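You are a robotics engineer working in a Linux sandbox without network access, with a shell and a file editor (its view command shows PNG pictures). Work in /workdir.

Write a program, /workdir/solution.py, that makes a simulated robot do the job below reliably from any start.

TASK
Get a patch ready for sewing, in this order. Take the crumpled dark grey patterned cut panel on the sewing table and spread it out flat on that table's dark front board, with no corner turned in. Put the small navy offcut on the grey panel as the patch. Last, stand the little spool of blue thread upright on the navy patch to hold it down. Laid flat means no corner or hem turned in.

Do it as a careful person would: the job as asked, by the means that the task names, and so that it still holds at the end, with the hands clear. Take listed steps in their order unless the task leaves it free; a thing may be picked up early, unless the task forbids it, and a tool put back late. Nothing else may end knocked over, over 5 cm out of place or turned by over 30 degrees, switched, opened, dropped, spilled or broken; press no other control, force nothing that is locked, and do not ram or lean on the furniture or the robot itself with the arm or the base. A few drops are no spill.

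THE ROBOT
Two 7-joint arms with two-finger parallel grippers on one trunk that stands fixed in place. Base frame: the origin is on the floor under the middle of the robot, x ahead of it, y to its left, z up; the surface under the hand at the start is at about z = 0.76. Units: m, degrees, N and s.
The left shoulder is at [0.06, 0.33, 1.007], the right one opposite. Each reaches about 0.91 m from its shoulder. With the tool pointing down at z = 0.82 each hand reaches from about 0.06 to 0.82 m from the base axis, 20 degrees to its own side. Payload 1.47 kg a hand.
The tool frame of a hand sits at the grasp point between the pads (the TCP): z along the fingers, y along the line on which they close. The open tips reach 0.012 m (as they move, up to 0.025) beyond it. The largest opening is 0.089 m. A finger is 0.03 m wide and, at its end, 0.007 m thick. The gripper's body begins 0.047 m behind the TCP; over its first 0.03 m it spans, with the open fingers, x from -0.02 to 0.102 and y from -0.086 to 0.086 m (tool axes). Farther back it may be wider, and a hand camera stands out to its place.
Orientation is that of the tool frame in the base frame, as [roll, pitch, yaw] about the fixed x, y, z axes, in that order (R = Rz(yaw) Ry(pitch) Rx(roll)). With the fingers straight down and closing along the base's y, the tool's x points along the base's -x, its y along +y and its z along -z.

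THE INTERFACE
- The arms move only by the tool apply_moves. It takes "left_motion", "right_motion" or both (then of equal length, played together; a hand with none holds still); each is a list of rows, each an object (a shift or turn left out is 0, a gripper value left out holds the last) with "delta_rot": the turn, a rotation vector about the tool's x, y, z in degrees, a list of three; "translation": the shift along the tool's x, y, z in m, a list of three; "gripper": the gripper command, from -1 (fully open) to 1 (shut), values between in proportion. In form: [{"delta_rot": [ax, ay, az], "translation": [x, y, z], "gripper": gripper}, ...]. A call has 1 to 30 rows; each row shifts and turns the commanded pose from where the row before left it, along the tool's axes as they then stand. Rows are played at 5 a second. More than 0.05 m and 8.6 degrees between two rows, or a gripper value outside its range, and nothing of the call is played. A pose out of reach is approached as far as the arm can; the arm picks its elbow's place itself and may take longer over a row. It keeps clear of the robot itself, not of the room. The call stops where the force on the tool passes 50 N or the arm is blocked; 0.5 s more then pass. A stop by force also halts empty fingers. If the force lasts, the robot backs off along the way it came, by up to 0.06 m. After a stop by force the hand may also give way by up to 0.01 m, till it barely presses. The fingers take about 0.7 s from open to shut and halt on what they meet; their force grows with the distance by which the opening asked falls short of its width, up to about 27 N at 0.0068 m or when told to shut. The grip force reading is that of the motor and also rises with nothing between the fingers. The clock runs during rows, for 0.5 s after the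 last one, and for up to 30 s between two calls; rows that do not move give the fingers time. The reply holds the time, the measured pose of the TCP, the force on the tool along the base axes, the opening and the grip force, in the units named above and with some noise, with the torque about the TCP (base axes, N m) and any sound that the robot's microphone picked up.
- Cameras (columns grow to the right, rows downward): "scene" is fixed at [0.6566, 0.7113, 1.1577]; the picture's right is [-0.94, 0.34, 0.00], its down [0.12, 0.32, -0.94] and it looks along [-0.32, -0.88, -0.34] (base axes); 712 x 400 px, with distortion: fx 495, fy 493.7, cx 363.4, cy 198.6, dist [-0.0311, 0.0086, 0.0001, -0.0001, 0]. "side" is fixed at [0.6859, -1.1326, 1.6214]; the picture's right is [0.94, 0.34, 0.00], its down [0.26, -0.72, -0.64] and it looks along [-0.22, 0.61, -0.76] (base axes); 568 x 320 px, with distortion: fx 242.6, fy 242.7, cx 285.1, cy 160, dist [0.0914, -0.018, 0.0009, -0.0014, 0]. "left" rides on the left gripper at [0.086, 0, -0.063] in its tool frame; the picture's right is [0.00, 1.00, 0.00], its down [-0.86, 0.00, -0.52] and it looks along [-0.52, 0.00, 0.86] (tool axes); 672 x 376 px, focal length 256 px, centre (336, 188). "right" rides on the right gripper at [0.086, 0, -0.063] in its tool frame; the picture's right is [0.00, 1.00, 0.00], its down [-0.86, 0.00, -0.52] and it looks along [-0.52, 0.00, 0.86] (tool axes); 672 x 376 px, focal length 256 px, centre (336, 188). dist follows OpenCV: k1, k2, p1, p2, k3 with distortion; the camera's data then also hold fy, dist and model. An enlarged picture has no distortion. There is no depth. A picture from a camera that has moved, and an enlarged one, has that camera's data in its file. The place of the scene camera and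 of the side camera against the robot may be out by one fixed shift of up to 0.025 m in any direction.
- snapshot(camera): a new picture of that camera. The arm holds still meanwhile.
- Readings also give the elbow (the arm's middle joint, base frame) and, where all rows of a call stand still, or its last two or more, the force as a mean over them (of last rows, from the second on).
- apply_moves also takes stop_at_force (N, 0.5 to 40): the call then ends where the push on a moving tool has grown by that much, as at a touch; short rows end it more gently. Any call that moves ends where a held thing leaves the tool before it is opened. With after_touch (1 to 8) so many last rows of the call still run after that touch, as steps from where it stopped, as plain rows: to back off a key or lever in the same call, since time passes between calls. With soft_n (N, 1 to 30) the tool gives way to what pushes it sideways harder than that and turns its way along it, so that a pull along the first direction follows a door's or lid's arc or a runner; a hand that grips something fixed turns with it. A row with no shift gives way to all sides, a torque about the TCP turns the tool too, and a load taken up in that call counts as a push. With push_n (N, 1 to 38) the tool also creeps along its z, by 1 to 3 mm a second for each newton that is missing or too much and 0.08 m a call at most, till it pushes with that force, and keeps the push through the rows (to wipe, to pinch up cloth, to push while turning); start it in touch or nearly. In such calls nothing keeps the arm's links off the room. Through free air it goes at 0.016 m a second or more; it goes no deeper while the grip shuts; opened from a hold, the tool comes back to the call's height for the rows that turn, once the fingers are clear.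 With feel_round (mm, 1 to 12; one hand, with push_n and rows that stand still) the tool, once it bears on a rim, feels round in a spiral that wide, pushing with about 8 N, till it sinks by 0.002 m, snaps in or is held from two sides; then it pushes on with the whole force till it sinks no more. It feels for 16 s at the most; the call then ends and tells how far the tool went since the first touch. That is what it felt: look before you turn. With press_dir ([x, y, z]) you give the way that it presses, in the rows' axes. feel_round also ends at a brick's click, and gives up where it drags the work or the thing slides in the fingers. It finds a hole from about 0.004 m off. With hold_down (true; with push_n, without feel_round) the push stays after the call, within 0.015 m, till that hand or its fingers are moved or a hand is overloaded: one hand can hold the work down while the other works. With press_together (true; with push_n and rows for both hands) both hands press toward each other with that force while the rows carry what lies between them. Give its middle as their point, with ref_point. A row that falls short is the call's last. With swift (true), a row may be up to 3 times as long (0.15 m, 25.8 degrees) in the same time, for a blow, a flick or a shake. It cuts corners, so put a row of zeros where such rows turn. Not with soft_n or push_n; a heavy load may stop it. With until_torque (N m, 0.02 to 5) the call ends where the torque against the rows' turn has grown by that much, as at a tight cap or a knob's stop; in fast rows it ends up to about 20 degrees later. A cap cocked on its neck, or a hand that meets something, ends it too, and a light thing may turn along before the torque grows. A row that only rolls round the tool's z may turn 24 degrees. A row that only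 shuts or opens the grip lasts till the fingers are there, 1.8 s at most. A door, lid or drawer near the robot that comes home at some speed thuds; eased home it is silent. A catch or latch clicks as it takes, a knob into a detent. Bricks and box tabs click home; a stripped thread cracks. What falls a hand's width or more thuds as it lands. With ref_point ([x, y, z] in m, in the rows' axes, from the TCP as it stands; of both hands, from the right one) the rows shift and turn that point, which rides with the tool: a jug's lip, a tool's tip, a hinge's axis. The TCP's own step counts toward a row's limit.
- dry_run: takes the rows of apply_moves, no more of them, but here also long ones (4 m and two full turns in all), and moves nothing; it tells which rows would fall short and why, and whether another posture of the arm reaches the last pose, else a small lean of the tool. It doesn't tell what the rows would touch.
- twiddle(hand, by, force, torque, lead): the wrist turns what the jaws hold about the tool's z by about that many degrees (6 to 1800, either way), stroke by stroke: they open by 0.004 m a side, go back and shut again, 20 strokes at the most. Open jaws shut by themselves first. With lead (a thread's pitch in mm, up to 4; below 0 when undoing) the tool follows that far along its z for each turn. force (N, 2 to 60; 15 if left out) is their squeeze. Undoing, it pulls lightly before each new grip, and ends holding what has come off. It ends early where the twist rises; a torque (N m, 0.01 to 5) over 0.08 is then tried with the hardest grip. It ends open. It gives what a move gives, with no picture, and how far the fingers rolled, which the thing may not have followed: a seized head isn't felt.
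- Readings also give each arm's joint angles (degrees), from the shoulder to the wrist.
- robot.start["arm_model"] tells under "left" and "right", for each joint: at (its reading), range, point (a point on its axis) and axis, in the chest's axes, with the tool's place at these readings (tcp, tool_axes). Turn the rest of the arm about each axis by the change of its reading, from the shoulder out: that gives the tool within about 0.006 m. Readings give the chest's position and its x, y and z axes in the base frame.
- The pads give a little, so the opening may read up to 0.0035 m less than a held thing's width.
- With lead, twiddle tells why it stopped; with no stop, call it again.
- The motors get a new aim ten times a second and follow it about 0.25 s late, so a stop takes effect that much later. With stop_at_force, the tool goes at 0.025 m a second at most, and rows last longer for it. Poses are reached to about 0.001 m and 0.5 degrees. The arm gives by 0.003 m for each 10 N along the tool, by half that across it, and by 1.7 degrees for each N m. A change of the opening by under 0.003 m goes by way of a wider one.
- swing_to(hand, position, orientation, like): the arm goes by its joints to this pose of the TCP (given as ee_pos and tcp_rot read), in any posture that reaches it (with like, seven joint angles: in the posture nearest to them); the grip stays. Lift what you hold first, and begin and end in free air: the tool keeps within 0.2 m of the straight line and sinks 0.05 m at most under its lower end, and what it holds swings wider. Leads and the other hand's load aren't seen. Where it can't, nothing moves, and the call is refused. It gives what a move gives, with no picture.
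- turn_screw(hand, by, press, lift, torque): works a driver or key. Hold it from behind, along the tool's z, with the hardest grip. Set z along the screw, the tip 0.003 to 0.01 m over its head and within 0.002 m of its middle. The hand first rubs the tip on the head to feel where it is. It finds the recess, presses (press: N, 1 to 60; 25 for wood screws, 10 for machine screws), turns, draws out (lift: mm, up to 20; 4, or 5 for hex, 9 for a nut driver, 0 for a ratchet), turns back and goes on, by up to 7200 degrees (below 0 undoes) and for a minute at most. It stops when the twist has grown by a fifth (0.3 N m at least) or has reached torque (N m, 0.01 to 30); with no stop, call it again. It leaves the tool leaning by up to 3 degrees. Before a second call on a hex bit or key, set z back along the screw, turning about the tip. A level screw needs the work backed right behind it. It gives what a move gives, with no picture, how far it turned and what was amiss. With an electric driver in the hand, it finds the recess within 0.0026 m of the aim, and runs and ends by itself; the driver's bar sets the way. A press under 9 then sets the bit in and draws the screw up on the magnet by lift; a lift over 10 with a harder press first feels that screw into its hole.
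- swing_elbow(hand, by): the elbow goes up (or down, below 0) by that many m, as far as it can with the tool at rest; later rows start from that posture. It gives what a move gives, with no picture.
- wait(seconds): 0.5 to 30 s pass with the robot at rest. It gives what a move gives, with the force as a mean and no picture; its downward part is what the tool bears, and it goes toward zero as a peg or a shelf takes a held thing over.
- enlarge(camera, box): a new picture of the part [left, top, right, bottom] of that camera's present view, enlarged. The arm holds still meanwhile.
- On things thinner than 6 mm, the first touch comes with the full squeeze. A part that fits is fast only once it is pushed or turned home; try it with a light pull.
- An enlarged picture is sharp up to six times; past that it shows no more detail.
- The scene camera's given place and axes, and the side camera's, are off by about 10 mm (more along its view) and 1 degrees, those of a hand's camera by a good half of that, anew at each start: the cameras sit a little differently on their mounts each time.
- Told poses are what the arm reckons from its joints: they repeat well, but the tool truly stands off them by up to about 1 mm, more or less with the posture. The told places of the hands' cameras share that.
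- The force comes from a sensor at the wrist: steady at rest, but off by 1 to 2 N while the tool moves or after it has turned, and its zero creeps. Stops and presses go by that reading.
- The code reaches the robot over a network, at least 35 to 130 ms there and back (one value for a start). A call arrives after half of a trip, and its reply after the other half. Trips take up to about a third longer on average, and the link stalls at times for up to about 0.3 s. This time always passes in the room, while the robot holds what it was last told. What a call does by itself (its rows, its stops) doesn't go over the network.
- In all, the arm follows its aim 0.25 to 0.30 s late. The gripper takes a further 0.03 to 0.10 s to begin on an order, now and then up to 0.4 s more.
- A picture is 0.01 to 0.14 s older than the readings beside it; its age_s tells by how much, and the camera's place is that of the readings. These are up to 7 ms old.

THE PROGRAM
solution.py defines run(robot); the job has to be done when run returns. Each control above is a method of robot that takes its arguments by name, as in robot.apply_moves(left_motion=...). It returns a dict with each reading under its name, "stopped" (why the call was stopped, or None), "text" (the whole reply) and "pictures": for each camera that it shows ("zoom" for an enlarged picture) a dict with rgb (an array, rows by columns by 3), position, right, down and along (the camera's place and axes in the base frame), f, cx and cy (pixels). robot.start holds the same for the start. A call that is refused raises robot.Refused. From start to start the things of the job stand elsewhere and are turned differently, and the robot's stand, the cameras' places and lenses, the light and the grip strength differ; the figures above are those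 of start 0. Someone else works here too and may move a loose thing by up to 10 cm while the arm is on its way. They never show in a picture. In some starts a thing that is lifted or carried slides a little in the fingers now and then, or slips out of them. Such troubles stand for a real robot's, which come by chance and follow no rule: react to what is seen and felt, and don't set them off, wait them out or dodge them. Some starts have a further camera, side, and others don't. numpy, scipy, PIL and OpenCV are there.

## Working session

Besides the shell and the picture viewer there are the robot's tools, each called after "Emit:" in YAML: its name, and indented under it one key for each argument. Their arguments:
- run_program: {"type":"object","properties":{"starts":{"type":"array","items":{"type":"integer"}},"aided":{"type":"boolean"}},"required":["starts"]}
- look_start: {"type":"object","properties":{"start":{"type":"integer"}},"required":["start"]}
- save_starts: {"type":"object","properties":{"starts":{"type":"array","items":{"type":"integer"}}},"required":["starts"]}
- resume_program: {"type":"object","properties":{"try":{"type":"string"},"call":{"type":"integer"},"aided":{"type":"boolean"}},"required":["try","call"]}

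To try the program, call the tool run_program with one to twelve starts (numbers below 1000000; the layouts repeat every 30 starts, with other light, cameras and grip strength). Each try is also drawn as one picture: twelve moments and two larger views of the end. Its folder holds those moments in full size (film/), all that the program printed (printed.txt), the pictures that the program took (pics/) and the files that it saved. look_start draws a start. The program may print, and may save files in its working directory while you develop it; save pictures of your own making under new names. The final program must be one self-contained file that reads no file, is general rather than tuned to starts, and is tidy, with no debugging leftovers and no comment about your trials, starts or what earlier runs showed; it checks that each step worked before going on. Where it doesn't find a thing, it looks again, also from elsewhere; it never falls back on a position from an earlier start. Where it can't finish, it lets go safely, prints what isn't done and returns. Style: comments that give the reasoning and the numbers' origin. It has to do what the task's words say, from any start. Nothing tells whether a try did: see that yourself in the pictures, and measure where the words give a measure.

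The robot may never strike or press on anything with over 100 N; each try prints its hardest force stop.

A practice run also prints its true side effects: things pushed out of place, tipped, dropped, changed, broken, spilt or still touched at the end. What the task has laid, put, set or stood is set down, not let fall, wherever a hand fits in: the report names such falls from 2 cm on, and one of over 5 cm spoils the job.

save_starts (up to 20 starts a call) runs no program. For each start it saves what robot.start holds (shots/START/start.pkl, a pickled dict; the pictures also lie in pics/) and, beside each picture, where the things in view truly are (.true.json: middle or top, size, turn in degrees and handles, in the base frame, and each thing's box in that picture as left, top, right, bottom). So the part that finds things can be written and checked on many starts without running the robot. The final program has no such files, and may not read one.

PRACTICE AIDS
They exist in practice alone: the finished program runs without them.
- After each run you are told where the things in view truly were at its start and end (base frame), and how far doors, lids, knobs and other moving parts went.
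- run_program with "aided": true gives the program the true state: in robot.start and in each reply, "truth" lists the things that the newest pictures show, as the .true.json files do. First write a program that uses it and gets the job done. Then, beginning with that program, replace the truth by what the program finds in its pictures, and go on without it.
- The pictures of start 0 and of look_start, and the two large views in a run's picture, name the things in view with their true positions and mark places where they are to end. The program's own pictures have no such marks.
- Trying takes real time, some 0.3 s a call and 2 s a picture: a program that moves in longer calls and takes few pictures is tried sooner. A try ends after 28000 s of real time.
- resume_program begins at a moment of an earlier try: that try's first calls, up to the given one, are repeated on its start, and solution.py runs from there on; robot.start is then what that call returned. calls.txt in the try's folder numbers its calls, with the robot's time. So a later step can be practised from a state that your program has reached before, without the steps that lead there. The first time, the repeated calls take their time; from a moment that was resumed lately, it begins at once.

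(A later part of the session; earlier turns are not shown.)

```bash
cd /workdir && wc -l dev/main.py && sed -n 1,330p dev/main.py
```

```text
870 dev/main.py
"""Spread the grey panel on the dark board, lay the navy offcut on it, stand the blue spool on that.

Everything is found with the two hand cameras, which are first calibrated on the table itself.
The left hand pinches the panel, draws it onto the board and strokes its pleats out; the panel
stays in touch with the table, since a hanging cloth curls up and lands on its own corners.
The right hand then brings the offcut and the spool. Each step is a loop of looking, acting and
looking again, so a thing that was moved or has slipped is simply found and fetched anew.

Lengths are in m, angles in degrees, places in the base frame.
"""
import contextlib
from collections import namedtuple

import cv2
import numpy as np
from scipy import ndimage
from scipy.optimize import least_squares
from scipy.spatial.transform import Rotation

# Sizes of the furniture and the things, as measured.
TABLE = 0.76
CLOTH = TABLE + 0.002  # the face of a cloth that lies flat
BOARD_DEPTH = 0.30
PANEL_SIZE = (0.165, 0.145)
OFFCUT_SIZE = (0.069, 0.059)
SPOOL_HEIGHT, SPOOL_RADIUS, THREAD_RADIUS, FLANGE = 0.043, 0.014, 0.0123, 0.004

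# The gripper, and the heights of its TCP that follow from it.
OPEN = 0.089
TOUCH = TABLE + 0.025  # nearly shut fingertips, 0.025 beyond the TCP, meet the table
HOVER = TABLE + 0.10  # the tips pass 0.03 over a spool and the camera sees what lies under them
SPOOL_GRIP = TOUCH + 0.011  # the pads cover three quarters of a spool and the tips stay off any cloth
SPOOL_GAP = 0.052  # 0.012 to spare on either side of a spool
BERTH = 0.062  # room to a spool's axis: 0.04 for fingers or load, its radius, 0.008 to spare
FOLD = 0.0008  # the opening reads 0.002 on a fold of cloth and 0 on nothing
PRESS = 4.0  # N; well over the force sensor's error of 2 N, and light enough for cloth to slide

STEPS = ("spreading the grey panel", "laying the navy patch on it", "standing the blue spool on the patch")


class Trouble(Exception):
    """The job cannot go on."""


def unit(angle):
    return np.array([np.cos(np.radians(angle)), np.sin(np.radians(angle))])


def bearing(vector):
    return np.degrees(np.arctan2(vector[1], vector[0]))


def apart(a, b):
    return np.linalg.norm(np.subtract(a, b), axis=-1)


def off_line(point, a, b):
    """Distance of a point from the stretch (or stretches) a-b."""
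    run = np.subtract(b, a)
    share = ((point - a) * run).sum(-1) / np.maximum((run * run).sum(-1), 1e-9)
    return apart(point, a + np.clip(share, 0, 1)[..., None] * run)


# ---------------------------------------------------------------- cameras

class View:
    """A hand camera's picture, its pose corrected by the error of the mount (shift, turn)."""

    def __init__(self, picture, error):
        axes = np.column_stack([picture[k] for k in ("right", "down", "along")])
        self.rgb, self.f = picture["rgb"].astype(np.float32), picture["f"]
        self.eye = np.asarray(picture["position"]) + axes @ error[:3]
        self.axes = axes @ Rotation.from_rotvec(error[3:]).as_matrix()
        self.centre = np.array([picture["cx"], picture["cy"]]) - 0.5  # as an array index
        self.clear = np.ones(self.rgb.shape[:2], np.float32)  # 0 where the fingers are in the way
        for finger in picture["fingers"]:
            cv2.fillConvexPoly(self.clear, cv2.convexHull(self.pixel(finger).astype(np.int32)), 0)
        # Blueness, redness and lightness. As log ratios the first two hardly change with shade
        # or exposure; the 8 grey levels added keep the grain of dark parts down.
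        r, g, b = np.moveaxis(np.log(cv2.GaussianBlur(self.rgb, (0, 0), 0.8) + 8), -1, 0)
        self.tint = np.dstack([b - (r + g) / 2, r - g, (r + g + b) / 3])

    def pixel(self, points):
        d = (points - self.eye) @ self.axes
        return self.centre + self.f * d[..., :2] / np.maximum(d[..., 2:], 1e-3)

    def ray(self, pixels):
        d = (pixels - self.centre) / self.f @ self.axes[:, :2].T + self.axes[:, 2]
        return d / np.linalg.norm(d, axis=-1, keepdims=True)

    def place(self, pixel, z):
        """Where (x, y) a pixel's ray comes down to the height z."""
        ray = self.ray(pixel)
        return (self.eye + ray * (z - self.eye[2]) / min(ray[2], -1e-3))[:2]


class Plan:
    """A view redrawn on the table as seen from straight above: rows run along x, columns along y."""

    def __init__(self, view, low, high, cell=0.001):
        self.low, self.cell = np.asarray(low, float), cell
        shape = np.rint((np.asarray(high) - self.low) / cell).astype(int)
        points = self.point(np.moveaxis(np.indices(shape), 0, -1))
        pixels = view.pixel(np.insert(points, 2, CLOTH, axis=-1)).astype(np.float32)
        self.rgb, self.tint = (cv2.remap(a, pixels, None, cv2.INTER_LINEAR, borderMode=cv2.BORDER_REPLICATE)
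                               for a in (view.rgb, view.tint))
        self.seen = cv2.remap(view.clear, pixels, None, cv2.INTER_LINEAR) > 0.99

    def point(self, cells):
        return self.low + self.cell * np.asarray(cells, float)


def peak_offset(s):
    """Where the top of a 3 x 3 patch of scores lies from its middle; NaN on a ridge, which has none."""
    slope = np.array([s[2, 1] - s[0, 1], s[1, 2] - s[1, 0]]) / 2
    mixed = (s[2, 2] + s[0, 0] - s[0, 2] - s[2, 0]) / 4
    bend = np.array([[s[2, 1] + s[0, 1] - 2 * s[1, 1], mixed], [mixed, s[1, 2] + s[1, 0] - 2 * s[1, 1]]])
    return -np.linalg.solve(bend, slope) if np.linalg.eigvalsh(bend).max() < -0.01 else np.nan


def track(views):
    """Pixels [view, feature] of features of the first view that others show too; NaN where lost.

    On the table plane the views differ by little more than a shift, so patches can be matched.
    """
    half, search = 9, 30  # cells: patches of 24 mm, sought within 37 mm
    y = views[0].eye[1]
    plans = [Plan(v, (0.2, y - 0.45), (0.95, y + 0.45), 0.00125) for v in views]
    greys = [cv2.GaussianBlur(np.sqrt(p.rgb.mean(-1)), (0, 0), 1.0) for p in plans]
    inside = [ndimage.minimum_filter(p.seen, 2 * half + 1, mode="constant") for p in plans]
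    m = half + search
    allowed = np.pad(inside[0][m:-m, m:-m], m).astype(np.uint8)
    corners = cv2.goodFeaturesToTrack(greys[0], 500, 0.004, 7, mask=allowed, blockSize=7)
    if corners is None:
        raise Trouble("a hand camera shows nothing")
    corners = corners[:, 0, ::-1].astype(int)
    cells = np.full((len(views), len(corners), 2), np.nan)
    cells[0] = corners
    for n, (r, c) in enumerate(corners):
        patch = greys[0][r - half:r + half + 1, c - half:c + half + 1]
        for k in range(1, len(views)):
            score = cv2.matchTemplate(greys[k][r - m:r + m + 1, c - m:c + m + 1], patch, cv2.TM_CCOEFF_NORMED)
            _, best, _, (j, i) = cv2.minMaxLoc(score[1:-1, 1:-1])
            at = (r + i + 1 - search, c + j + 1 - search)
            if best > 0.88 and inside[k][at]:
                cells[k, n] = np.add(at, peak_offset(score[i:i + 3, j:j + 3].astype(float)))
    cells = cells[:, np.isfinite(cells[..., 0]).sum(0) >= 2]
    return np.array([v.pixel(np.insert(p.point(c), 2, CLOTH, axis=1)) for v, p, c in zip(views, plans, cells)])


def mount_error(pictures):
    """The shift and turn of a camera on its mount with which its rays to each feature meet."""
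    spread = np.array([0.005, 0.005, 0.008, 0.01, 0.01, 0.01])  # the mount's tolerance, m and rad

    def misses(error, pixels):
        rays, eyes, frames = [], [], []
        for view, seen in zip(nominal, pixels):
            frames.append(view.axes @ Rotation.from_rotvec(error[3:]).as_matrix() @ view.axes.T)
            rays.append(view.ray(np.nan_to_num(seen)) @ frames[-1].T)
            eyes.append(view.eye + view.axes @ error[:3])
        rays = np.array(rays)
        across = (np.eye(3) - rays[..., None] * rays[..., None, :]) * np.isfinite(pixels[..., :1, None])
        points = np.linalg.solve(across.sum(0), np.einsum("vnij,vj->ni", across, eyes)[..., None])[..., 0]
        return np.nan_to_num([v.pixel(v.eye + (points - e) @ f) for v, e, f in zip(nominal, eyes, frames)] - pixels)

    error = np.zeros(6)
    nominal = [View(p, error) for p in pictures]
    for gate, soft in ((15.0, 1.0), (1.5, 0.25)):  # px: a rough pass, then one without false matches
        pixels = track([View(p, error) for p in pictures])
        pixels = pixels[:, np.abs(misses(error, pixels)).max((0, 2)) < gate]
        error = spread * least_squares(lambda u: np.append(misses(u * spread, pixels), 0.1 * u),
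                                       error / spread, loss="cauchy", f_scale=soft).x
    return error


# ---------------------------------------------------------------- finding things

def find_seam(view):
    """The x at which the dark board meets the table's pale top: the longest step from dark to pale."""
    plan = Plan(view, (0.35, view.eye[1] - 0.5), (0.8, view.eye[1] + 0.2), 0.002)
    light = np.where(plan.seen, plan.tint[..., 2], np.nan)
    votes = np.where(light[6:] - light[:-6] > 0.4, np.nan_to_num(light[4:-2] - light[2:-4]), 0).sum(1)
    return plan.point((votes.argmax() + 3, 0))[0] if votes.max() > 20 else None


def read_pale_top(views, seam):
    """The tint of the pale top just behind the seam, and the y at which it ends on the left.

    This top is the cameras' white card: all colour limits below are counted from its tint.
    """
    plans = [Plan(v, (seam - 0.06, -0.9), (seam + 0.018, 0.6), 0.002) for v in views]
    seen = np.array([p.seen.all(0) & (p.rgb[-3].max(-1) < 250) for p in plans])
    strips = np.array([np.median(p.tint[-6:], axis=0) for p in plans])
    pale = seen & (strips[..., 2] > np.array([p.tint[0, :, 2] for p in plans]) + 0.5)
    if pale.sum() < 30:
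        raise Trouble("the table's pale top was not found")
    cool = strips[..., 0] - strips[..., 1]  # pink cloth, wood and the next table are all warmer
    white = np.median(strips[pale & (cool > np.percentile(cool[pale], 90) - 0.05)], axis=0)
    pale &= np.abs(strips - white)[..., :2].max(-1) < 0.05
    rim = seen & (strips[..., 0] - white[0] < -0.65) & (np.abs(strips[..., 1] - white[1] - 0.5) < 0.25)
    top, rim = (ndimage.binary_opening(2 * m.sum(0) > seen.sum(0), np.ones(4)) for m in (pale, rim))
    top &= np.cumsum(rim & (np.cumsum(top) > 0)) == 0  # beyond its orange wooden rim lies the next table
    return white * (1, 1, 0), plans[0].point((0, len(top) - top[::-1].argmax()))[1]


class Cloth:
    """The outline of a cloth, and how it compares with that cloth lying flat."""

    def __init__(self, plan, mask, size):
        contours, _ = cv2.findContours(mask.astype(np.uint8), cv2.RETR_EXTERNAL, cv2.CHAIN_APPROX_NONE)
        cells = max(contours, key=len)[:, 0, ::-1]
        self.outline, self.centre = plan.point(cells), plan.point(ndimage.center_of_mass(mask))
        self.whole = ndimage.binary_erosion(plan.seen, iterations=3)[tuple(cells.T)].mean() > 0.95
        self.share = mask.sum() * plan.cell ** 2 / np.prod(size)
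        self.box = cv2.boxPoints(cv2.minAreaRect(self.outline.astype(np.float32))).astype(float)

    def corners(self):
        """The four tips, and how far each falls short of where the two hems beside it would meet."""
        hull = cv2.convexHull(self.outline.astype(np.float32))[:, 0].astype(float)
        way = np.cumsum(apart(hull, np.roll(hull, 1, axis=0)))
        ring = np.column_stack([np.interp(np.arange(600) / 600, way / way[-1], h, period=1) for h in hull.T])
        tips = apart(self.box[:, None], ring).argmin(1)
        a, b, c, d = (np.insert(ring[(tips + k) % 600], 2, 1, axis=1) for k in (-55, -22, 22, 55))
        meets = np.cross(np.cross(a, b), np.cross(c, d))
        return ring[tips], apart(meets[:, None, :2] / meets[:, None, 2:], self.outline).min(1)

    def sides(self):
        """Middle, outward normal and length of each side of the enclosing box."""
        for a, b in zip(self.box, np.roll(self.box, 1, axis=0)):
            yield (a + b) / 2, unit(bearing(a + b - 2 * self.box.mean(0))), apart(a, b)

    def depth(self, point):
        """How far inside the outline a point lies; negative outside."""
        return cv2.pointPolygonTest(self.outline.astype(np.float32), tuple(map(float, point)), True)

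    def rim(self, start, direction):
        """The last point of the cloth on the line from start in that direction."""
        offsets = self.outline - start
        aside = np.abs(offsets @ (-direction[1], direction[0]))
        return start + direction * (offsets[aside < aside.min() + 0.003] @ direction).max()


def parts(mask, least):
    """The connected parts of a mask with at least so many cells, the largest first."""
    labels, _ = ndimage.label(mask)
    sizes = np.bincount(labels.ravel())
    return (labels == n for n in np.argsort(-sizes) if n and sizes[n] >= least)


def find_panel(view, low, high):
    """The panel's grey has a blueness of 0.10, the board -0.11 and its sheen 0; red figures tell it from steel."""
    plan = Plan(view, low, high)
    blue, red, _ = np.moveaxis(cv2.GaussianBlur(plan.tint, (0, 0), 1.5), -1, 0)
    figures = (red > 0.25) & (blue > -0.7 * red)
    cloth = ndimage.binary_fill_holes(((blue > 0.06) | figures) & plan.seen)
    for core in parts(ndimage.binary_opening(cloth, iterations=3), 2500):  # a tenth of the panel
        if 0.05 < np.median(blue[core]) < 0.2 and 0.002 < figures[core].mean() < 0.3:
            # The rim is the sharpest change of colour within 6 mm of that core.
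            seeds = np.where(ndimage.binary_dilation(core, iterations=6), 0, 1).astype(np.int32)
            seeds[ndimage.binary_erosion(core, iterations=2)] = 2
            colour = cv2.GaussianBlur(plan.tint, (0, 0), 0.8) * (250, 100, 80) + (128, 100, -220)
            inside = cv2.watershed(np.clip(colour, 0, 255).astype(np.uint8), seeds) == 2
            return Cloth(plan, inside, PANEL_SIZE)
    return None


def find_offcut(view, low, high):
    """Navy has a blueness of 0.42 with as much red as green; blue thread and print lack the red."""
    plan = Plan(view, low, high)
    blue, red, _ = np.moveaxis(cv2.GaussianBlur(plan.tint, (0, 0), 0.8), -1, 0)
    navy = ndimage.binary_opening((blue > 0.23) & (np.abs(red + 0.04) < 0.17) & plan.seen, np.ones((4, 4)))
    for group in parts(ndimage.binary_dilation(navy, iterations=6), 1500):  # a spool on it splits it in two
        part = navy & group
        if part.sum() > 800 and np.median(blue[part]) > 0.3:  # a fifth of the offcut
            hull = np.zeros(navy.shape, np.uint8)  # takes in the pale figure on the offcut's edge
            cv2.fillConvexPoly(hull, cv2.convexHull(cv2.findNonZero(part.astype(np.uint8))), 1)
            return Cloth(plan, hull > 0, OFFCUT_SIZE)
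    return None


Spool = namedtuple("Spool", "centre heading blue fit")  # heading: of a lying spool's axis, else None


def draw_spool(view, pose, origin, shape):
    """A spool as the view would show it (1 flange, 2 thread): standing at (x, y) or lying at (x, y, heading)."""
    lying = len(pose) > 2
    centre = np.append(pose[:2], TABLE + (SPOOL_RADIUS if lying else SPOOL_HEIGHT / 2))
    axis = np.append(unit(pose[2]), 0) if lying else np.array([0.0, 0.0, 1.0])
    across = np.array([0.0, 0.0, 1.0] if lying else [1.0, 0.0, 0.0])
    ring = unit(np.arange(0, 360, 18)).T @ [across, np.cross(axis, across)]
    axis *= np.sign(axis @ (view.eye - centre))  # far parts are painted first
    outer, inner = SPOOL_HEIGHT / 2, SPOOL_HEIGHT / 2 - FLANGE
    image = np.zeros(shape, np.uint8)
    for ends, radius, label in (((-outer, -inner), SPOOL_RADIUS, 1), ((-inner, inner), THREAD_RADIUS, 2),
                                ((inner, outer), SPOOL_RADIUS, 1)):
        pixels = view.pixel(np.vstack([centre + end * axis + radius * ring for end in ends])) - origin
        cv2.fillConvexPoly(image, cv2.convexHull(np.rint(16 * pixels).astype(np.int32)), label, shift=4)
    return image


def fit_spool(view, blob, thread, flange, guess):
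    """The pose near the guess whose drawing covers the blob and lies on the right colours.

    Also returns how well it does so (0 to 1) and how much lighter the flanges are than what is around.
    """
    middle = np.append(guess, TABLE + SPOOL_RADIUS)
    reach = 0.06 * view.f / ((middle - view.eye) @ view.axes[:, 2])
    origin = np.maximum(view.pixel(middle) - reach, 0).astype(int)
    window = tuple(slice(o, o + int(2 * reach)) for o in origin[::-1])
    size, blob, thread, flange = np.count_nonzero(blob), blob[window], thread[window], flange[window]
    light, clear = view.tint[..., 2][window], view.clear[window].astype(np.uint8)

    def cover(pose):
        image = draw_spool(view, pose, origin, blob.shape) * clear
        on_flange = np.count_nonzero(flange & (image == 1))
        matched = on_flange + np.count_nonzero(thread & (image == 2))
        union = np.count_nonzero(image) + size - np.count_nonzero(image[blob])
        return matched / union * np.sqrt(on_flange / max(np.count_nonzero(image == 1), 1))

    def climb(pose):
        best = cover(pose)
        for step in (0.008, 0.004, 0.002, 0.001, 0.0005):
            steps = np.diag([step, step, 2500 * step][:len(pose)])
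            while True:
                trials = np.vstack([pose + steps, pose - steps])
                scores = [cover(trial) for trial in trials]
                if max(scores) <= best:
                    break
                pose, best = trials[np.argmax(scores)], max(scores)
        return pose, best
```

```bash
cd /workdir && sed -n 330,900p dev/main.py
```

```text
        return pose, best

    pose, _ = max((climb(p) for p in [guess] + [np.append(guess, h) for h in (0, 45, 90, 135)]), key=lambda r: r[1])
    image = draw_spool(view, pose, origin, blob.shape) * clear
    # Blur wipes out thin parts, so the verdict leaves the rims out and forgives a sliver of thread.
    flanges, body = (ndimage.binary_erosion(image == n) for n in (1, 2))
    around = ndimage.binary_dilation(image, iterations=6) & ~ndimage.binary_dilation(image, iterations=3)
    if not flanges.any() or not around.any():
        return pose, 0.0, 0.0
    fit = (flange[flanges].mean() * (thread[body].sum() + 150) / (body.sum() + 150)
           * np.count_nonzero(blob[ndimage.binary_dilation(image)]) / size)
    return pose, fit, np.median(light[flanges]) - np.percentile(light[around], 75)


def find_spools(view, low, high):
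    """The spools in view, best fit first: blue thread between wooden flanges, or red between white ones."""
    blue, red, light = np.moveaxis(view.tint, -1, 0)
    light = light - np.percentile(light, 30)  # against the board, which fills much of any view
    wood = (light > 0.2) & (blue < -0.22) & (red > 0.13) & (red < 0.4)
    white = (light > 0.6) & (np.abs(blue) < 0.2) & (red < 0.25)
    spools = []
    # The search starts from plain thread colour, or from a flange, which hides the thread from above
    # and then has to stand out all round. Blur pales the thread's rim, so the fit takes a laxer limit.
    for is_blue, plain, thread, flange in ((True, (blue > 0.35) & (red < -0.22), blue > 0.1, wood),
                                           (False, red > 0.6, red > 0.35, white)):
        for seeds, height, least in ((plain, SPOOL_RADIUS, -np.inf), (flange, SPOOL_HEIGHT, 0.35)):
            for blob in parts(seeds & (view.clear > 0), 30):
                pixels = np.argwhere(blob)[:, ::-1]
                guess = view.place(pixels.mean(0), TABLE + height)
                width = 2 * SPOOL_RADIUS * view.f / ((np.append(guess, TABLE + height) - view.eye) @ view.axes[:, 2])
                cut_off = pixels.min() < 3 or (pixels.max(0) + 3 >= blob.shape[::-1]).any()
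                if cut_off or (guess < low).any() or (guess > high).any() or not 0.2 < len(pixels) / width ** 2 < 2.5:
                    continue
                pose, fit, contrast = fit_spool(view, blob, thread, flange, guess)
                if fit > 0.6 and contrast > least:
                    spools.append(Spool(pose[:2], pose[2] if len(pose) > 2 else None, is_blue, fit))
    return sorted(spools, key=lambda s: -s.fit)


def thread_share(view, pixels):
    """How much of these pixels blue thread fills. Between the fingers the flanges are too shaded to go by."""
    return np.count_nonzero(view.tint[..., 0][tuple(pixels.T)] > 0.18) / max(len(pixels), 1)


# ---------------------------------------------------------------- moving

class Hand:
    """One arm with its gripper and camera.

    The fingers point down. At yaw 0 they close along y, with the camera on the robot's side;
    a positive lean points the camera more steeply down.
    """

    def __init__(self, robot, side):
        self.robot, self.side, self.reply = robot, side, robot.start
        self.outward = 1 if side == "left" else -1
        self.shoulder = np.array(robot.start["arm_model"][side]["point"][0][:2])
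        self.error, self.white = np.zeros(6), np.zeros(3)

    @property
    def position(self):
        return np.array(self.reply[self.side + "_ee_pos"])

    @property
    def angles(self):
        """Roll, pitch and yaw of the tool frame, counted without a jump over the range that the wrist covers."""
        least = np.array([0, -180, self.outward * 100])
        return (self.reply[self.side + "_tcp_rot"] - least) % 360 + least

    @property
    def gap(self):
        return self.reply[self.side + "_finger_gap"]

    def yaw_at(self, *places, wish=0.0, period=None, spare=2):
        """The yaw nearest to the wish that leaves the wrist so many degrees to spare at all those places.

        The last joint meets its stop 5 degrees outward of the bearing from the shoulder. With a
        period, the wish counts alike at such intervals, and the first one within reach is taken.
        """
        limit = max(self.outward * bearing(p - self.shoulder) for p in places) + 5 + spare
        wish *= self.outward
        if period:
            least = max(limit - 15, -45)
            wish = (wish - least) % period + least
        return self.outward * max(wish, limit)

    def play(self, rows, **options):
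        """Play the rows; returns why they were stopped, or None."""
        for first in range(0, len(rows), 30):
            self.reply = self.robot.apply_moves(**{self.side + "_motion": rows[first:first + 30]}, **options)
            if self.reply["stopped"]:
                break
        return self.reply["stopped"]

    def move(self, xy=None, z=None, yaw=None, lean=0.0, gap=None, step=0.045, **options):
        """Go straight to a pose, by that step a row; what is left out stays as it is."""
        here, now = self.position, self.angles
        shift = np.append(here[:2] if xy is None else xy, here[2] if z is None else z) - here
        then = now if yaw is None else np.array([180, -lean, 180 + yaw])
        count = int(max(np.linalg.norm(shift) / step, np.abs(then - now).sum() / 8.0)) + 1
        frames = Rotation.from_euler("xyz", np.linspace(now, then, count + 1), degrees=True)
        rows = [{"translation": frames[k].inv().apply(shift / count).tolist(),
                 "delta_rot": (frames[k].inv() * frames[k + 1]).as_rotvec(degrees=True).tolist()}
                for k in range(count)]
        if gap is not None:
            rows[0]["gripper"] = 1 - 2 * gap / OPEN
        return self.play(rows + [{"translation": [0, 0, 0]}], **options)  # the last row lets the arm settle

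    def rise(self):
        """Lift the hand clear of everything that stands on the board."""
        if self.position[2] < HOVER - 0.01:
            self.move(z=HOVER, step=0.02)

    def unwind(self):
        """In free air before the shoulder, put the elbow straight up: the posture that yaw_at counts on."""
        xy, z = self.shoulder + (0.29, 0), TABLE + 0.29
        self.rise()
        self.move(xy, z)
        with contextlib.suppress(self.robot.Refused):  # then the arm goes on as it is
            self.reply = self.robot.swing_to(hand=self.side, position=[*xy.tolist(), z],
                                             orientation=[180, 0, -120 * self.outward],
                                             like=[0, -35, 0, 138, 0, 77, -120])

    def travel(self, xy, z, yaw, lean=0.0, gap=OPEN):
        """Take the empty hand to a pose; if a joint runs into its stop, unwind the arm and go again."""
        for prepare in (self.rise, self.unwind):
            prepare()
            self.move(xy, z, yaw, lean, gap)
            if apart(self.position, [*xy, z]) < 0.006:
                return
        raise Trouble(f"the {self.side} hand cannot get to {np.round([*xy, z], 3)}")

    def grip(self, *gaps, **options):
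        """Take the fingers through these openings, one a row."""
        return self.play([{"gripper": float(1 - 2 * gap / OPEN)} for gap in gaps], **options)

    def touch(self, z=TOUCH, margin=0.012):
        """Lower the hand till it, or what it holds, meets the surface expected at this TCP height."""
        if self.position[2] > z + margin + 0.004:
            self.move(z=z + margin, step=0.015)
        for _ in range(3):  # the sensor's own error can end a descent early
            self.move(z=z - 0.008, step=0.005, stop_at_force=2.5)
            if self.position[2] < z + 0.006:
                break

    def picture(self, reply):
        """The hand's picture in a reply, with the corners of a solid round each finger and its links."""
        inner = self.gap / 2 - 0.002
        corners = np.array([(x, y, z) for x in (-0.017, 0.017) for y, z in
                            ((inner, 0.026), (inner + 0.016, 0.026), (inner, -0.04), (inner + 0.04, -0.04))])
        frame = Rotation.from_euler("xyz", self.angles, degrees=True)
        fingers = [self.position + frame.apply(corners * (1, side, 1)) for side in (1, -1)]
        return dict(reply["pictures"][self.side], fingers=fingers)

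    def snapshot(self):
        return self.picture(self.robot.snapshot(camera=self.side))

    def view(self, picture=None):
        """A picture, by default a new one, corrected for the camera's mount and colour cast."""
        view = View(picture or self.snapshot(), self.error)
        view.tint -= self.white
        return view


# ---------------------------------------------------------------- the job

class Job:
    def __init__(self, robot):
        self.left, self.right = Hand(robot, "left"), Hand(robot, "right")
        self.seam = self.end = None  # x of the board's far edge, y of its left end
        self.low = self.high = None  # the part of the table in which things are looked for
        self.panel = self.offcut = self.spool = self.red_spool = None  # as last seen

    # ------------------------------------------------------------ looking

    def survey(self):
        """Calibrate both cameras, measure the table and note where the things are."""
        pictures = {}
        for hand, y in ((self.right, -0.31), (self.left, 0.06)):
            # Turning and leaning between the pictures is what shows a shift of the camera.
            # The last pose overlooks that hand's half of the board.
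            pictures[hand] = [hand.snapshot()]
            hand.unwind()
            for xy, z, yaw, lean in (((0.40, y), 0.97, 60, -10), ((0.38, y), 0.93, 15, -15),
                                     ((0.36, y + 0.06), 1.05, 0, 15)):
                hand.travel(xy, z, hand.outward * yaw, lean)
                pictures[hand].append(hand.snapshot())
            hand.error = mount_error(pictures[hand])
        seams = [seam for seam in (find_seam(self.right.view(p)) for p in pictures[self.right]) if seam]
        if not seams:
            raise Trouble("the dark board was not found")
        self.seam = np.median(seams)
        self.right.white, _ = read_pale_top([self.right.view(p) for p in pictures[self.right]], self.seam)
        self.left.white, self.end = read_pale_top([self.left.view(p) for p in pictures[self.left]], self.seam)
        self.low = np.array([self.seam - BOARD_DEPTH - 0.02, self.end - 1.2])
        self.high = np.array([self.seam + 0.25, self.end + 0.03])
        for hand, taken in pictures.items():
            for picture in taken:
                self.note(hand.view(picture))
        for name in ("panel", "offcut", "spool", "red_spool"):  # the red spool matters only as an obstacle
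            if not getattr(self, name) and not self.search(name) and name != "red_spool":
                raise Trouble(f"the {name} was not found")

    def note(self, view):
        """Remember what a view shows; returns the names of the things in it."""
        low = np.maximum(self.low, view.eye[:2] - 0.35)
        high = np.maximum(np.minimum(self.high, view.eye[:2] + (0.55, 0.35)), low + 0.05)
        spools = find_spools(view, low, np.minimum(high, (self.seam + 0.1, np.inf)))
        found = {"panel": find_panel(view, low, high), "offcut": find_offcut(view, low, high),
                 "spool": next((s for s in spools if s.blue), None),
                 "red_spool": next((s for s in spools if not s.blue), None)}
        for name, thing in found.items():
            # A cloth cut off by the picture's edge or a finger only hints at where to look.
            if isinstance(thing, Cloth) and not thing.whole:
                known, found[name] = getattr(self, name), None
                if known and apart(known.centre, thing.centre) < apart(known.centre, known.box[0]):
                    continue
            if thing:
                setattr(self, name, thing)
        return {name for name, thing in found.items() if thing}

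    def overlook(self, hand, xy, z=TABLE + 0.19):
        """Look steeply down on a place. The hand stays over the board, clear of machine and thread cones."""
        xy = (np.clip(xy[0] + 0.03, 0.32, self.seam - 0.06), xy[1])
        hand.travel(xy, z, hand.yaw_at(xy), 12)
        return self.note(hand.view())

    def search(self, name):
        """Look for a thing from places all along the board, first over its near half, then over its far one."""
        for x in (self.seam - 0.21, self.seam - 0.10):
            for hand, back in ((self.left, 0.1), (self.left, 0.3), (self.right, 0.5), (self.right, 0.7),
                               (self.right, 0.9)):
                self.make_way(hand)
                if name in self.overlook(hand, (x, self.end - back), TABLE + 0.26):
                    return True
        return False

    def locate(self, hand, name, near=None):
        """See a thing afresh: where it is expected, where it was last glimpsed, or else anywhere."""
        if near is None or name not in self.overlook(hand, near):
            known = getattr(self, name)
            if not (known and name in self.overlook(hand, known.centre) or self.search(name)):
                raise Trouble(f"the {name} was not found")
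            self.make_way(hand)
        return getattr(self, name)

    def hover(self, hand, name, aim):
        """Bring the hand over a thing till a picture from there shows it still in place.

        aim(thing) gives the place and the yaw for the fingers; the last of them are returned.
        """
        for _ in range(5):
            xy, yaw = aim(getattr(self, name))
            hand.travel(xy, HOVER, yaw)
            if name not in self.note(hand.view()):
                self.locate(hand, name)
                continue
            new_xy, new_yaw = aim(getattr(self, name))
            if apart(new_xy, xy) < 0.015:
                if abs(new_yaw - yaw) > 10:  # a wide turn is made up here, where it sweeps nothing away
                    hand.travel(new_xy, HOVER, new_yaw)
                return new_xy, new_yaw
        raise Trouble(f"the {name} could not be pinned down")

    # ------------------------------------------------------------ handling

    def make_way(self, hand):
        """Take the other hand aside, 0.3 from the middle of where this one works."""
        other, y = (self.right, min(self.end - 0.58, -0.35)) if hand is self.left else (self.left, self.end + 0.18)
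        if apart(other.position, (0.34, y, TABLE + 0.26)) > 0.06:
            other.travel((0.34, y), TABLE + 0.26, other.yaw_at((0.34, y), spare=15))

    def carry(self, hand, goal, z, spools, slipped=None):
        """Carry a load round the spools, or over them if need be; returns False if it did not get there.

        A load that has slipped down in the fingers would plough the cloth up. So one with a
        slipped() test goes in hops of 0.02 near the panel, and stops once the test says so.
        """
        start = hand.position[:2]
        # Detours stay on the board, 0.06 short of the seam, where clothes and the phone begin.
        grid = np.mgrid[self.seam - BOARD_DEPTH + 0.04:self.seam - 0.055:0.01,
                        min(start[1], goal[1]) - 0.04:max(start[1], goal[1]):0.01].reshape(2, -1).T
        vias = np.vstack([goal, grid])
        for centre in (s.centre for s in spools if s):
            room = min(BERTH, apart(centre, start) - 0.001, apart(centre, goal) - 0.001)
            vias = vias[np.minimum(off_line(centre, start, vias), off_line(centre, vias, goal)) > room]
        if len(vias):
            via = vias[np.argmin(apart(start, vias) + 1.001 * apart(vias, goal))]
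        else:
            via, z = goal, z + SPOOL_HEIGHT
        stops = [start]
        for corner in [via, goal] if apart(via, goal) > 0 else [goal]:
            hops = np.linspace(stops[-1], corner, int(apart(stops[-1], corner) / 0.02) + 2)[1:-1]
            stops += [hop for hop in hops if slipped and self.panel.depth(hop) > -0.04] + [corner]
        return not any(hand.move(xy, z, step=0.03 if n else 0.012) or slipped and slipped()
                       for n, xy in enumerate(stops))

    def pinch(self, hand, xy, yaw, gap):
        """Press the parted fingertips on a cloth and shut them on the fold that rises between them."""
        hand.move(xy, TOUCH + 0.045, yaw, gap=gap, step=0.01)
        hand.touch()
        hand.grip(gap, gap, 0, 0, push_n=PRESS)
        hand.move(z=TOUCH + 0.006, gap=0)
        return hand.gap > FOLD

    def unpinch(self, hand, gap):
        """The reverse of a pinch: fingertips that part while they press draw the fold flat again."""
        if hand.gap > FOLD:
            hand.touch()
            hand.grip(0, 0, *np.arange(0.008, gap, 0.008), gap, gap, push_n=PRESS)
        else:  # the cloth has slipped out
            hand.grip(gap)
        hand.rise()

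    def stroke(self, hand, start, direction, length):
        """Press the shut fingertips on a cloth and slide it along, stopping short of any spool."""
        for centre in (s.centre for s in (self.spool, self.red_spool) if s):
            while length > 0 and off_line(centre, start, start + length * direction) < BERTH - 0.015:
                length -= 0.005
        if length <= 0:
            return
        goal = start + length * direction
        hand.travel(start, HOVER, hand.yaw_at(start, goal, wish=bearing(direction), period=90), gap=0)
        hand.touch()
        hand.grip(0, push_n=PRESS, hold_down=True)
        hand.move(goal, step=0.01, push_n=PRESS)
        hand.rise()

    def stretch(self, hand, offcut, yaw):
        """Press a fingertip on either edge of the offcut and part them till a pleat between them is out."""
        width, length = sorted(side[2] for side in offcut.sides())[1:3]
        gap, full = max(width - 0.012, 0), min(np.prod(OFFCUT_SIZE) / length, OFFCUT_SIZE[0])
        hand.move(offcut.box.mean(0), TOUCH + 0.045, yaw, gap=gap, step=0.01)
        hand.touch()
        hand.grip(gap, *np.linspace(gap, full - 0.008, 5), full - 0.008, push_n=PRESS)
        hand.rise()

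    def free_spot(self):
        """A place for the blue spool just right of the panel's part of the board, away from other things."""
        spots = np.array([(self.seam - x, self.end - y) for y in (0.32, 0.34) for x in (0.15, 0.11, 0.19, 0.23)])
        room = np.min([apart(spots, t.centre) for t in (self.red_spool, self.offcut) if t], axis=0)
        return spots[np.argmax(np.minimum(room, 0.11))]

    def spool_yaw(self, hand, spool, goal):
        """The least yaw that keeps the hand off the red spool and, behind the seam, off the machine."""
        def cost(yaw):
            low_parts = [side * 0.035 * unit(yaw + 90) for side in (1, -1)]  # the fingers
            if spool.heading is not None:  # and the camera, when the hand leans back
                low_parts += [part - 0.11 * unit(yaw) for part in low_parts]
            room = apart(spool.centre + low_parts, self.red_spool.centre).min() if self.red_spool else np.inf
            overhang = spool.centre[0] + 0.086 * abs(unit(yaw)[1]) - self.seam - 0.03
            return abs(yaw) + 5000 * max(0.055 - room, 0) + 1000 * max(overhang, 0)

        if spool.heading is None:
            yaws = [hand.yaw_at(spool.centre, goal, wish=hand.outward * w, spare=5) for w in range(-40, 141, 10)]
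        else:
            yaws = [hand.yaw_at(spool.centre, goal, wish=spool.heading + w, period=360) for w in (0, 180)]
        return min((yaw for yaw in yaws if abs(yaw) < 270), key=cost)

    def move_spool(self, hand, goal):
        """Take the blue spool toward the goal, or stand it up if it has fallen; then look at the outcome."""
        xy, yaw = self.hover(hand, "spool", lambda s: (s.centre, self.spool_yaw(hand, s, goal)))
        if self.spool.heading is None:
            self.shift_spool(hand, xy, yaw, goal)
        else:
            self.upend_spool(hand, xy, yaw)
        if hand.gap < SPOOL_GAP - 0.005:
            hand.grip(2 * SPOOL_RADIUS + 0.004, SPOOL_GAP, SPOOL_GAP)
        self.locate(hand, "spool", hand.position[:2])

    def shift_spool(self, hand, xy, yaw, goal):
        """Grip a standing spool deeply and carry it low, so that it stays upright if it slips."""
        hand.move(xy, SPOOL_GRIP + SPOOL_HEIGHT, yaw, gap=SPOOL_GAP, step=0.01)
        hand.move(xy, SPOOL_GRIP, step=0.005, stop_at_force=5)
        view = hand.view()
        thread = np.argwhere(draw_spool(view, xy, 0, view.clear.shape) == 2)
        if hand.position[2] > SPOOL_GRIP + 0.005 or thread_share(view, thread) < 0.6 or not self.take_spool(hand):
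            return
        top = thread[-len(thread) // 3:]  # the upper flange sinks over this part as the spool slides
        as_gripped = thread_share(hand.view(), top)
        self.carry(hand, goal, SPOOL_GRIP + 0.018, [self.red_spool],
                   slipped=lambda: thread_share(hand.view(), top) < as_gripped / 2)
        if hand.gap > SPOOL_RADIUS:
            hand.touch(SPOOL_GRIP, margin=0.03)

    def take_spool(self, hand):
        hand.grip(2 * SPOOL_RADIUS + 0.006, 0, 0)
        return hand.gap > SPOOL_RADIUS

    def upend_spool(self, hand, xy, yaw):
        """Grip a fallen spool leaning back by 25 degrees, and set it down leaning forward by 55.

        It would take 33 degrees to topple it, so it settles the last 10 by itself.
        """
        hand.move(xy - 0.008 * unit(yaw), TOUCH + 0.045, yaw, -25, SPOOL_GAP, step=0.01)
        hand.move(z=TOUCH + 0.016, step=0.005, stop_at_force=5)
        if hand.position[2] > TOUCH + 0.02:  # a finger has come down on it
            return
        hand.touch(TOUCH + 0.004)
        hand.move(z=hand.position[2] + 0.004)  # off any cloth, for the fingers lengthen as they shut
        if not self.take_spool(hand):
            return
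        along_board = 90 * hand.outward  # there is room for the leaning wrist only that way
        if not (hand.move(z=TOUCH + 0.025, yaw=yaw) or hand.move(yaw=along_board)
                or not self.carry(hand, self.free_spot(), TOUCH + 0.025, [self.red_spool])
                or hand.move(yaw=along_board, lean=55)):
            hand.touch(TOUCH + 0.009)

    # ------------------------------------------------------------ the steps

    def fetch_panel(self, goal):
        """Pinch the pleat at the panel's near edge and draw the panel onto the board, its tail trailing."""
        hand = self.left

        def aim(panel):
            # 0.04 from the free left edge both fingers stand on the panel, clear of the cloth beside it.
            front = panel.outline[panel.outline[:, 0] < panel.outline[:, 0].min() + 0.03]
            y = front[:, 1].max() - 0.039
            xy = np.array([panel.rim(np.array([panel.centre[0], y + 0.025]), unit(180))[0] + 0.018, y])
            return xy, hand.yaw_at(xy, (goal[0] - 0.065, y))

        xy, yaw = self.hover(hand, "panel", aim)
        if self.pinch(hand, xy, yaw, 0.04):
            # Raising the edge by 0.03 frees the corner that lies under the neighbouring cloth.
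            y, x = min(xy[1], self.end - 0.07), goal[0] - PANEL_SIZE[0] / 2 + 0.018
            for to, height, step in (((xy[0] - 0.01, y + 0.005), 0.03, 0.01),
                                     (((xy[0] + x) / 2, y + 0.005), 0.03, 0.02), ((x, y), 0.01, 0.02)):
                if hand.move(to, TOUCH + height, step=step):
                    break
        self.unpinch(hand, 0.06)

    def spread_panel(self, attempt):
        """One move toward a flat panel: clear its way, fetch it, or stroke it out."""
        hand, panel = self.left, self.panel
        goal = np.array([self.seam - BOARD_DEPTH / 2 - 0.01, self.end - 0.145])
        self.make_way(hand)
        if self.spool.centre[1] > self.end - 0.275:  # the panel and the stroking fingers need that much
            self.move_spool(hand, self.free_spot())
        elif panel.outline[:, 0].max() > self.seam - 0.02:
            self.fetch_panel(goal)
            self.locate(hand, "panel", hand.position[:2] + (0.065, 0))
        else:
            if not self.panel_on_board() or apart(panel.centre, goal) > 0.02:
                # Drawn by one edge, a cloth gives up its pleats before its far edge follows.
                _, out, width = max(panel.sides(), key=lambda s: s[1] @ (goal - panel.centre))
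                rim = panel.rim(panel.centre, out)
                length = (goal - rim) @ out + min(np.prod(PANEL_SIZE) / width, PANEL_SIZE[0]) / 2
            else:
                # A corner that is turned under unrolls as the cloth is drawn away from it.
                tips, gaps = panel.corners()
                out = unit(bearing(panel.centre - tips[gaps.argmax() if panel.share > 0.98 else attempt % 4]))
                rim, length = panel.rim(panel.centre, out) - 0.01 * out, 0.03
            self.stroke(hand, rim - 0.013 * out, out, length)
            self.locate(hand, "panel", (panel.centre + 3 * goal) / 4)

    def lay_patch(self, attempt):
        """Pinch the offcut by a long edge, carry it hanging, and lay it on the panel with the rest trailing."""
        hand, goal = self.right, self.panel.centre
        self.make_way(hand)
        if self.panel.depth(self.spool.centre) > -SPOOL_RADIUS:
            self.move_spool(hand, self.free_spot())
            return

        def aim(offcut):
            _, lengthwise, _ = min(offcut.sides(), key=lambda s: s[2])
            return offcut.centre, hand.yaw_at(offcut.centre, goal, wish=bearing(lengthwise), period=180)

        def room(out):
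            return min(BERTH, *(apart(s.centre, centre + 0.014 * out) for s in spools if s))

        centre, yaw = self.hover(hand, "offcut", aim)
        if self.offcut.share < 0.8:  # it has been dropped
            self.stretch(hand, self.offcut, yaw)
            centre, yaw = self.hover(hand, "offcut", aim)
        # The edges take turns, unless a spool stands close to one of them.
        spools = [self.spool, self.red_spool]
        out = max((unit(yaw + 180 * attempt + turn) for turn in (90, -90)), key=room)
        if self.pinch(hand, self.offcut.rim(centre, out) - 0.016 * out, yaw, 0.018):
            # It hangs 0.037 below the fingertips. Going 0.055 ahead while it sinks draws it out
            # flat, and the last 0.004 back turn the short flap ahead of the fingers outward.
            end = goal + (OFFCUT_SIZE[1] / 2 - 0.016) * out
            if self.carry(hand, end - 0.055 * out, TOUCH + 0.047, spools):
                for ahead, height, step in ((-0.025, 0.027, 0.008), (0.004, 0.011, 0.008), (0, 0.005, 0.004)):
                    if hand.move(end + ahead * out, TOUCH + height, step=step):
                        break
        self.unpinch(hand, 0.024)
        self.locate(hand, "offcut", hand.position[:2])

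    def panel_on_board(self):
        low, high = self.panel.outline.min(0), self.panel.outline.max(0)
        return low[0] > self.seam - BOARD_DEPTH + 0.015 and high[0] < self.seam - 0.04 and high[1] < self.end - 0.05

    def progress(self):
        """How many of the steps hold, by what was last seen.

        A flat cloth measures its full area within 0.02, and blur takes up to 0.003 off the panel's
        corners and 0.005 off the offcut's; the least that can stay turned in takes 0.006.
        """
        panel, offcut, spool = self.panel, self.offcut, self.spool
        if not (panel and offcut and spool):
            return 0
        spread = panel.share > 0.98 and panel.corners()[1].max() < 0.004 and self.panel_on_board()
        laid = offcut.share > 0.93 and offcut.corners()[1].max() < 0.007 and apart(offcut.centre, panel.centre) < 0.025
        stood = spool.heading is None and offcut.depth(spool.centre) > SPOOL_RADIUS + 0.004
        return [spread, laid, stood, False].index(False)

    def work(self):
        """Keep working on the first step that does not hold, and go back if an earlier one gets spoilt."""
        step = attempt = 0
        for _ in range(30):
            if step == 0:
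                self.spread_panel(attempt)
            elif step == 1:
                self.lay_patch(attempt)
            else:
                self.move_spool(self.right, self.offcut.centre)
            if not step <= self.progress() < len(STEPS):  # going back or finishing takes a second look
                self.locate(self.right, "panel", self.panel.centre)
            reached = min(self.progress(), step + 1)
            if reached == len(STEPS):
                return
            step, attempt = reached, attempt + 1 if reached == step else 0
        raise Trouble("repeated attempts did not get it right")

    def let_go(self):
        for hand in (self.left, self.right):
            if hand.position[2] < HOVER - 0.01:
                hand.grip(max(hand.gap, 0.045))
            hand.move(z=max(hand.position[2], TABLE + 0.22), step=0.03)


def run(robot):
    job = Job(robot)
    try:
        job.survey()
        job.work()
        print("Done: the panel lies flat on the board, the patch on it, and the spool stands on the patch.")
    except (Trouble, robot.Refused) as reason:
        print(f"Not done: {', '.join(STEPS[job.progress():]) or 'the last check'} ({reason}).")
    finally:
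        job.let_go()
```

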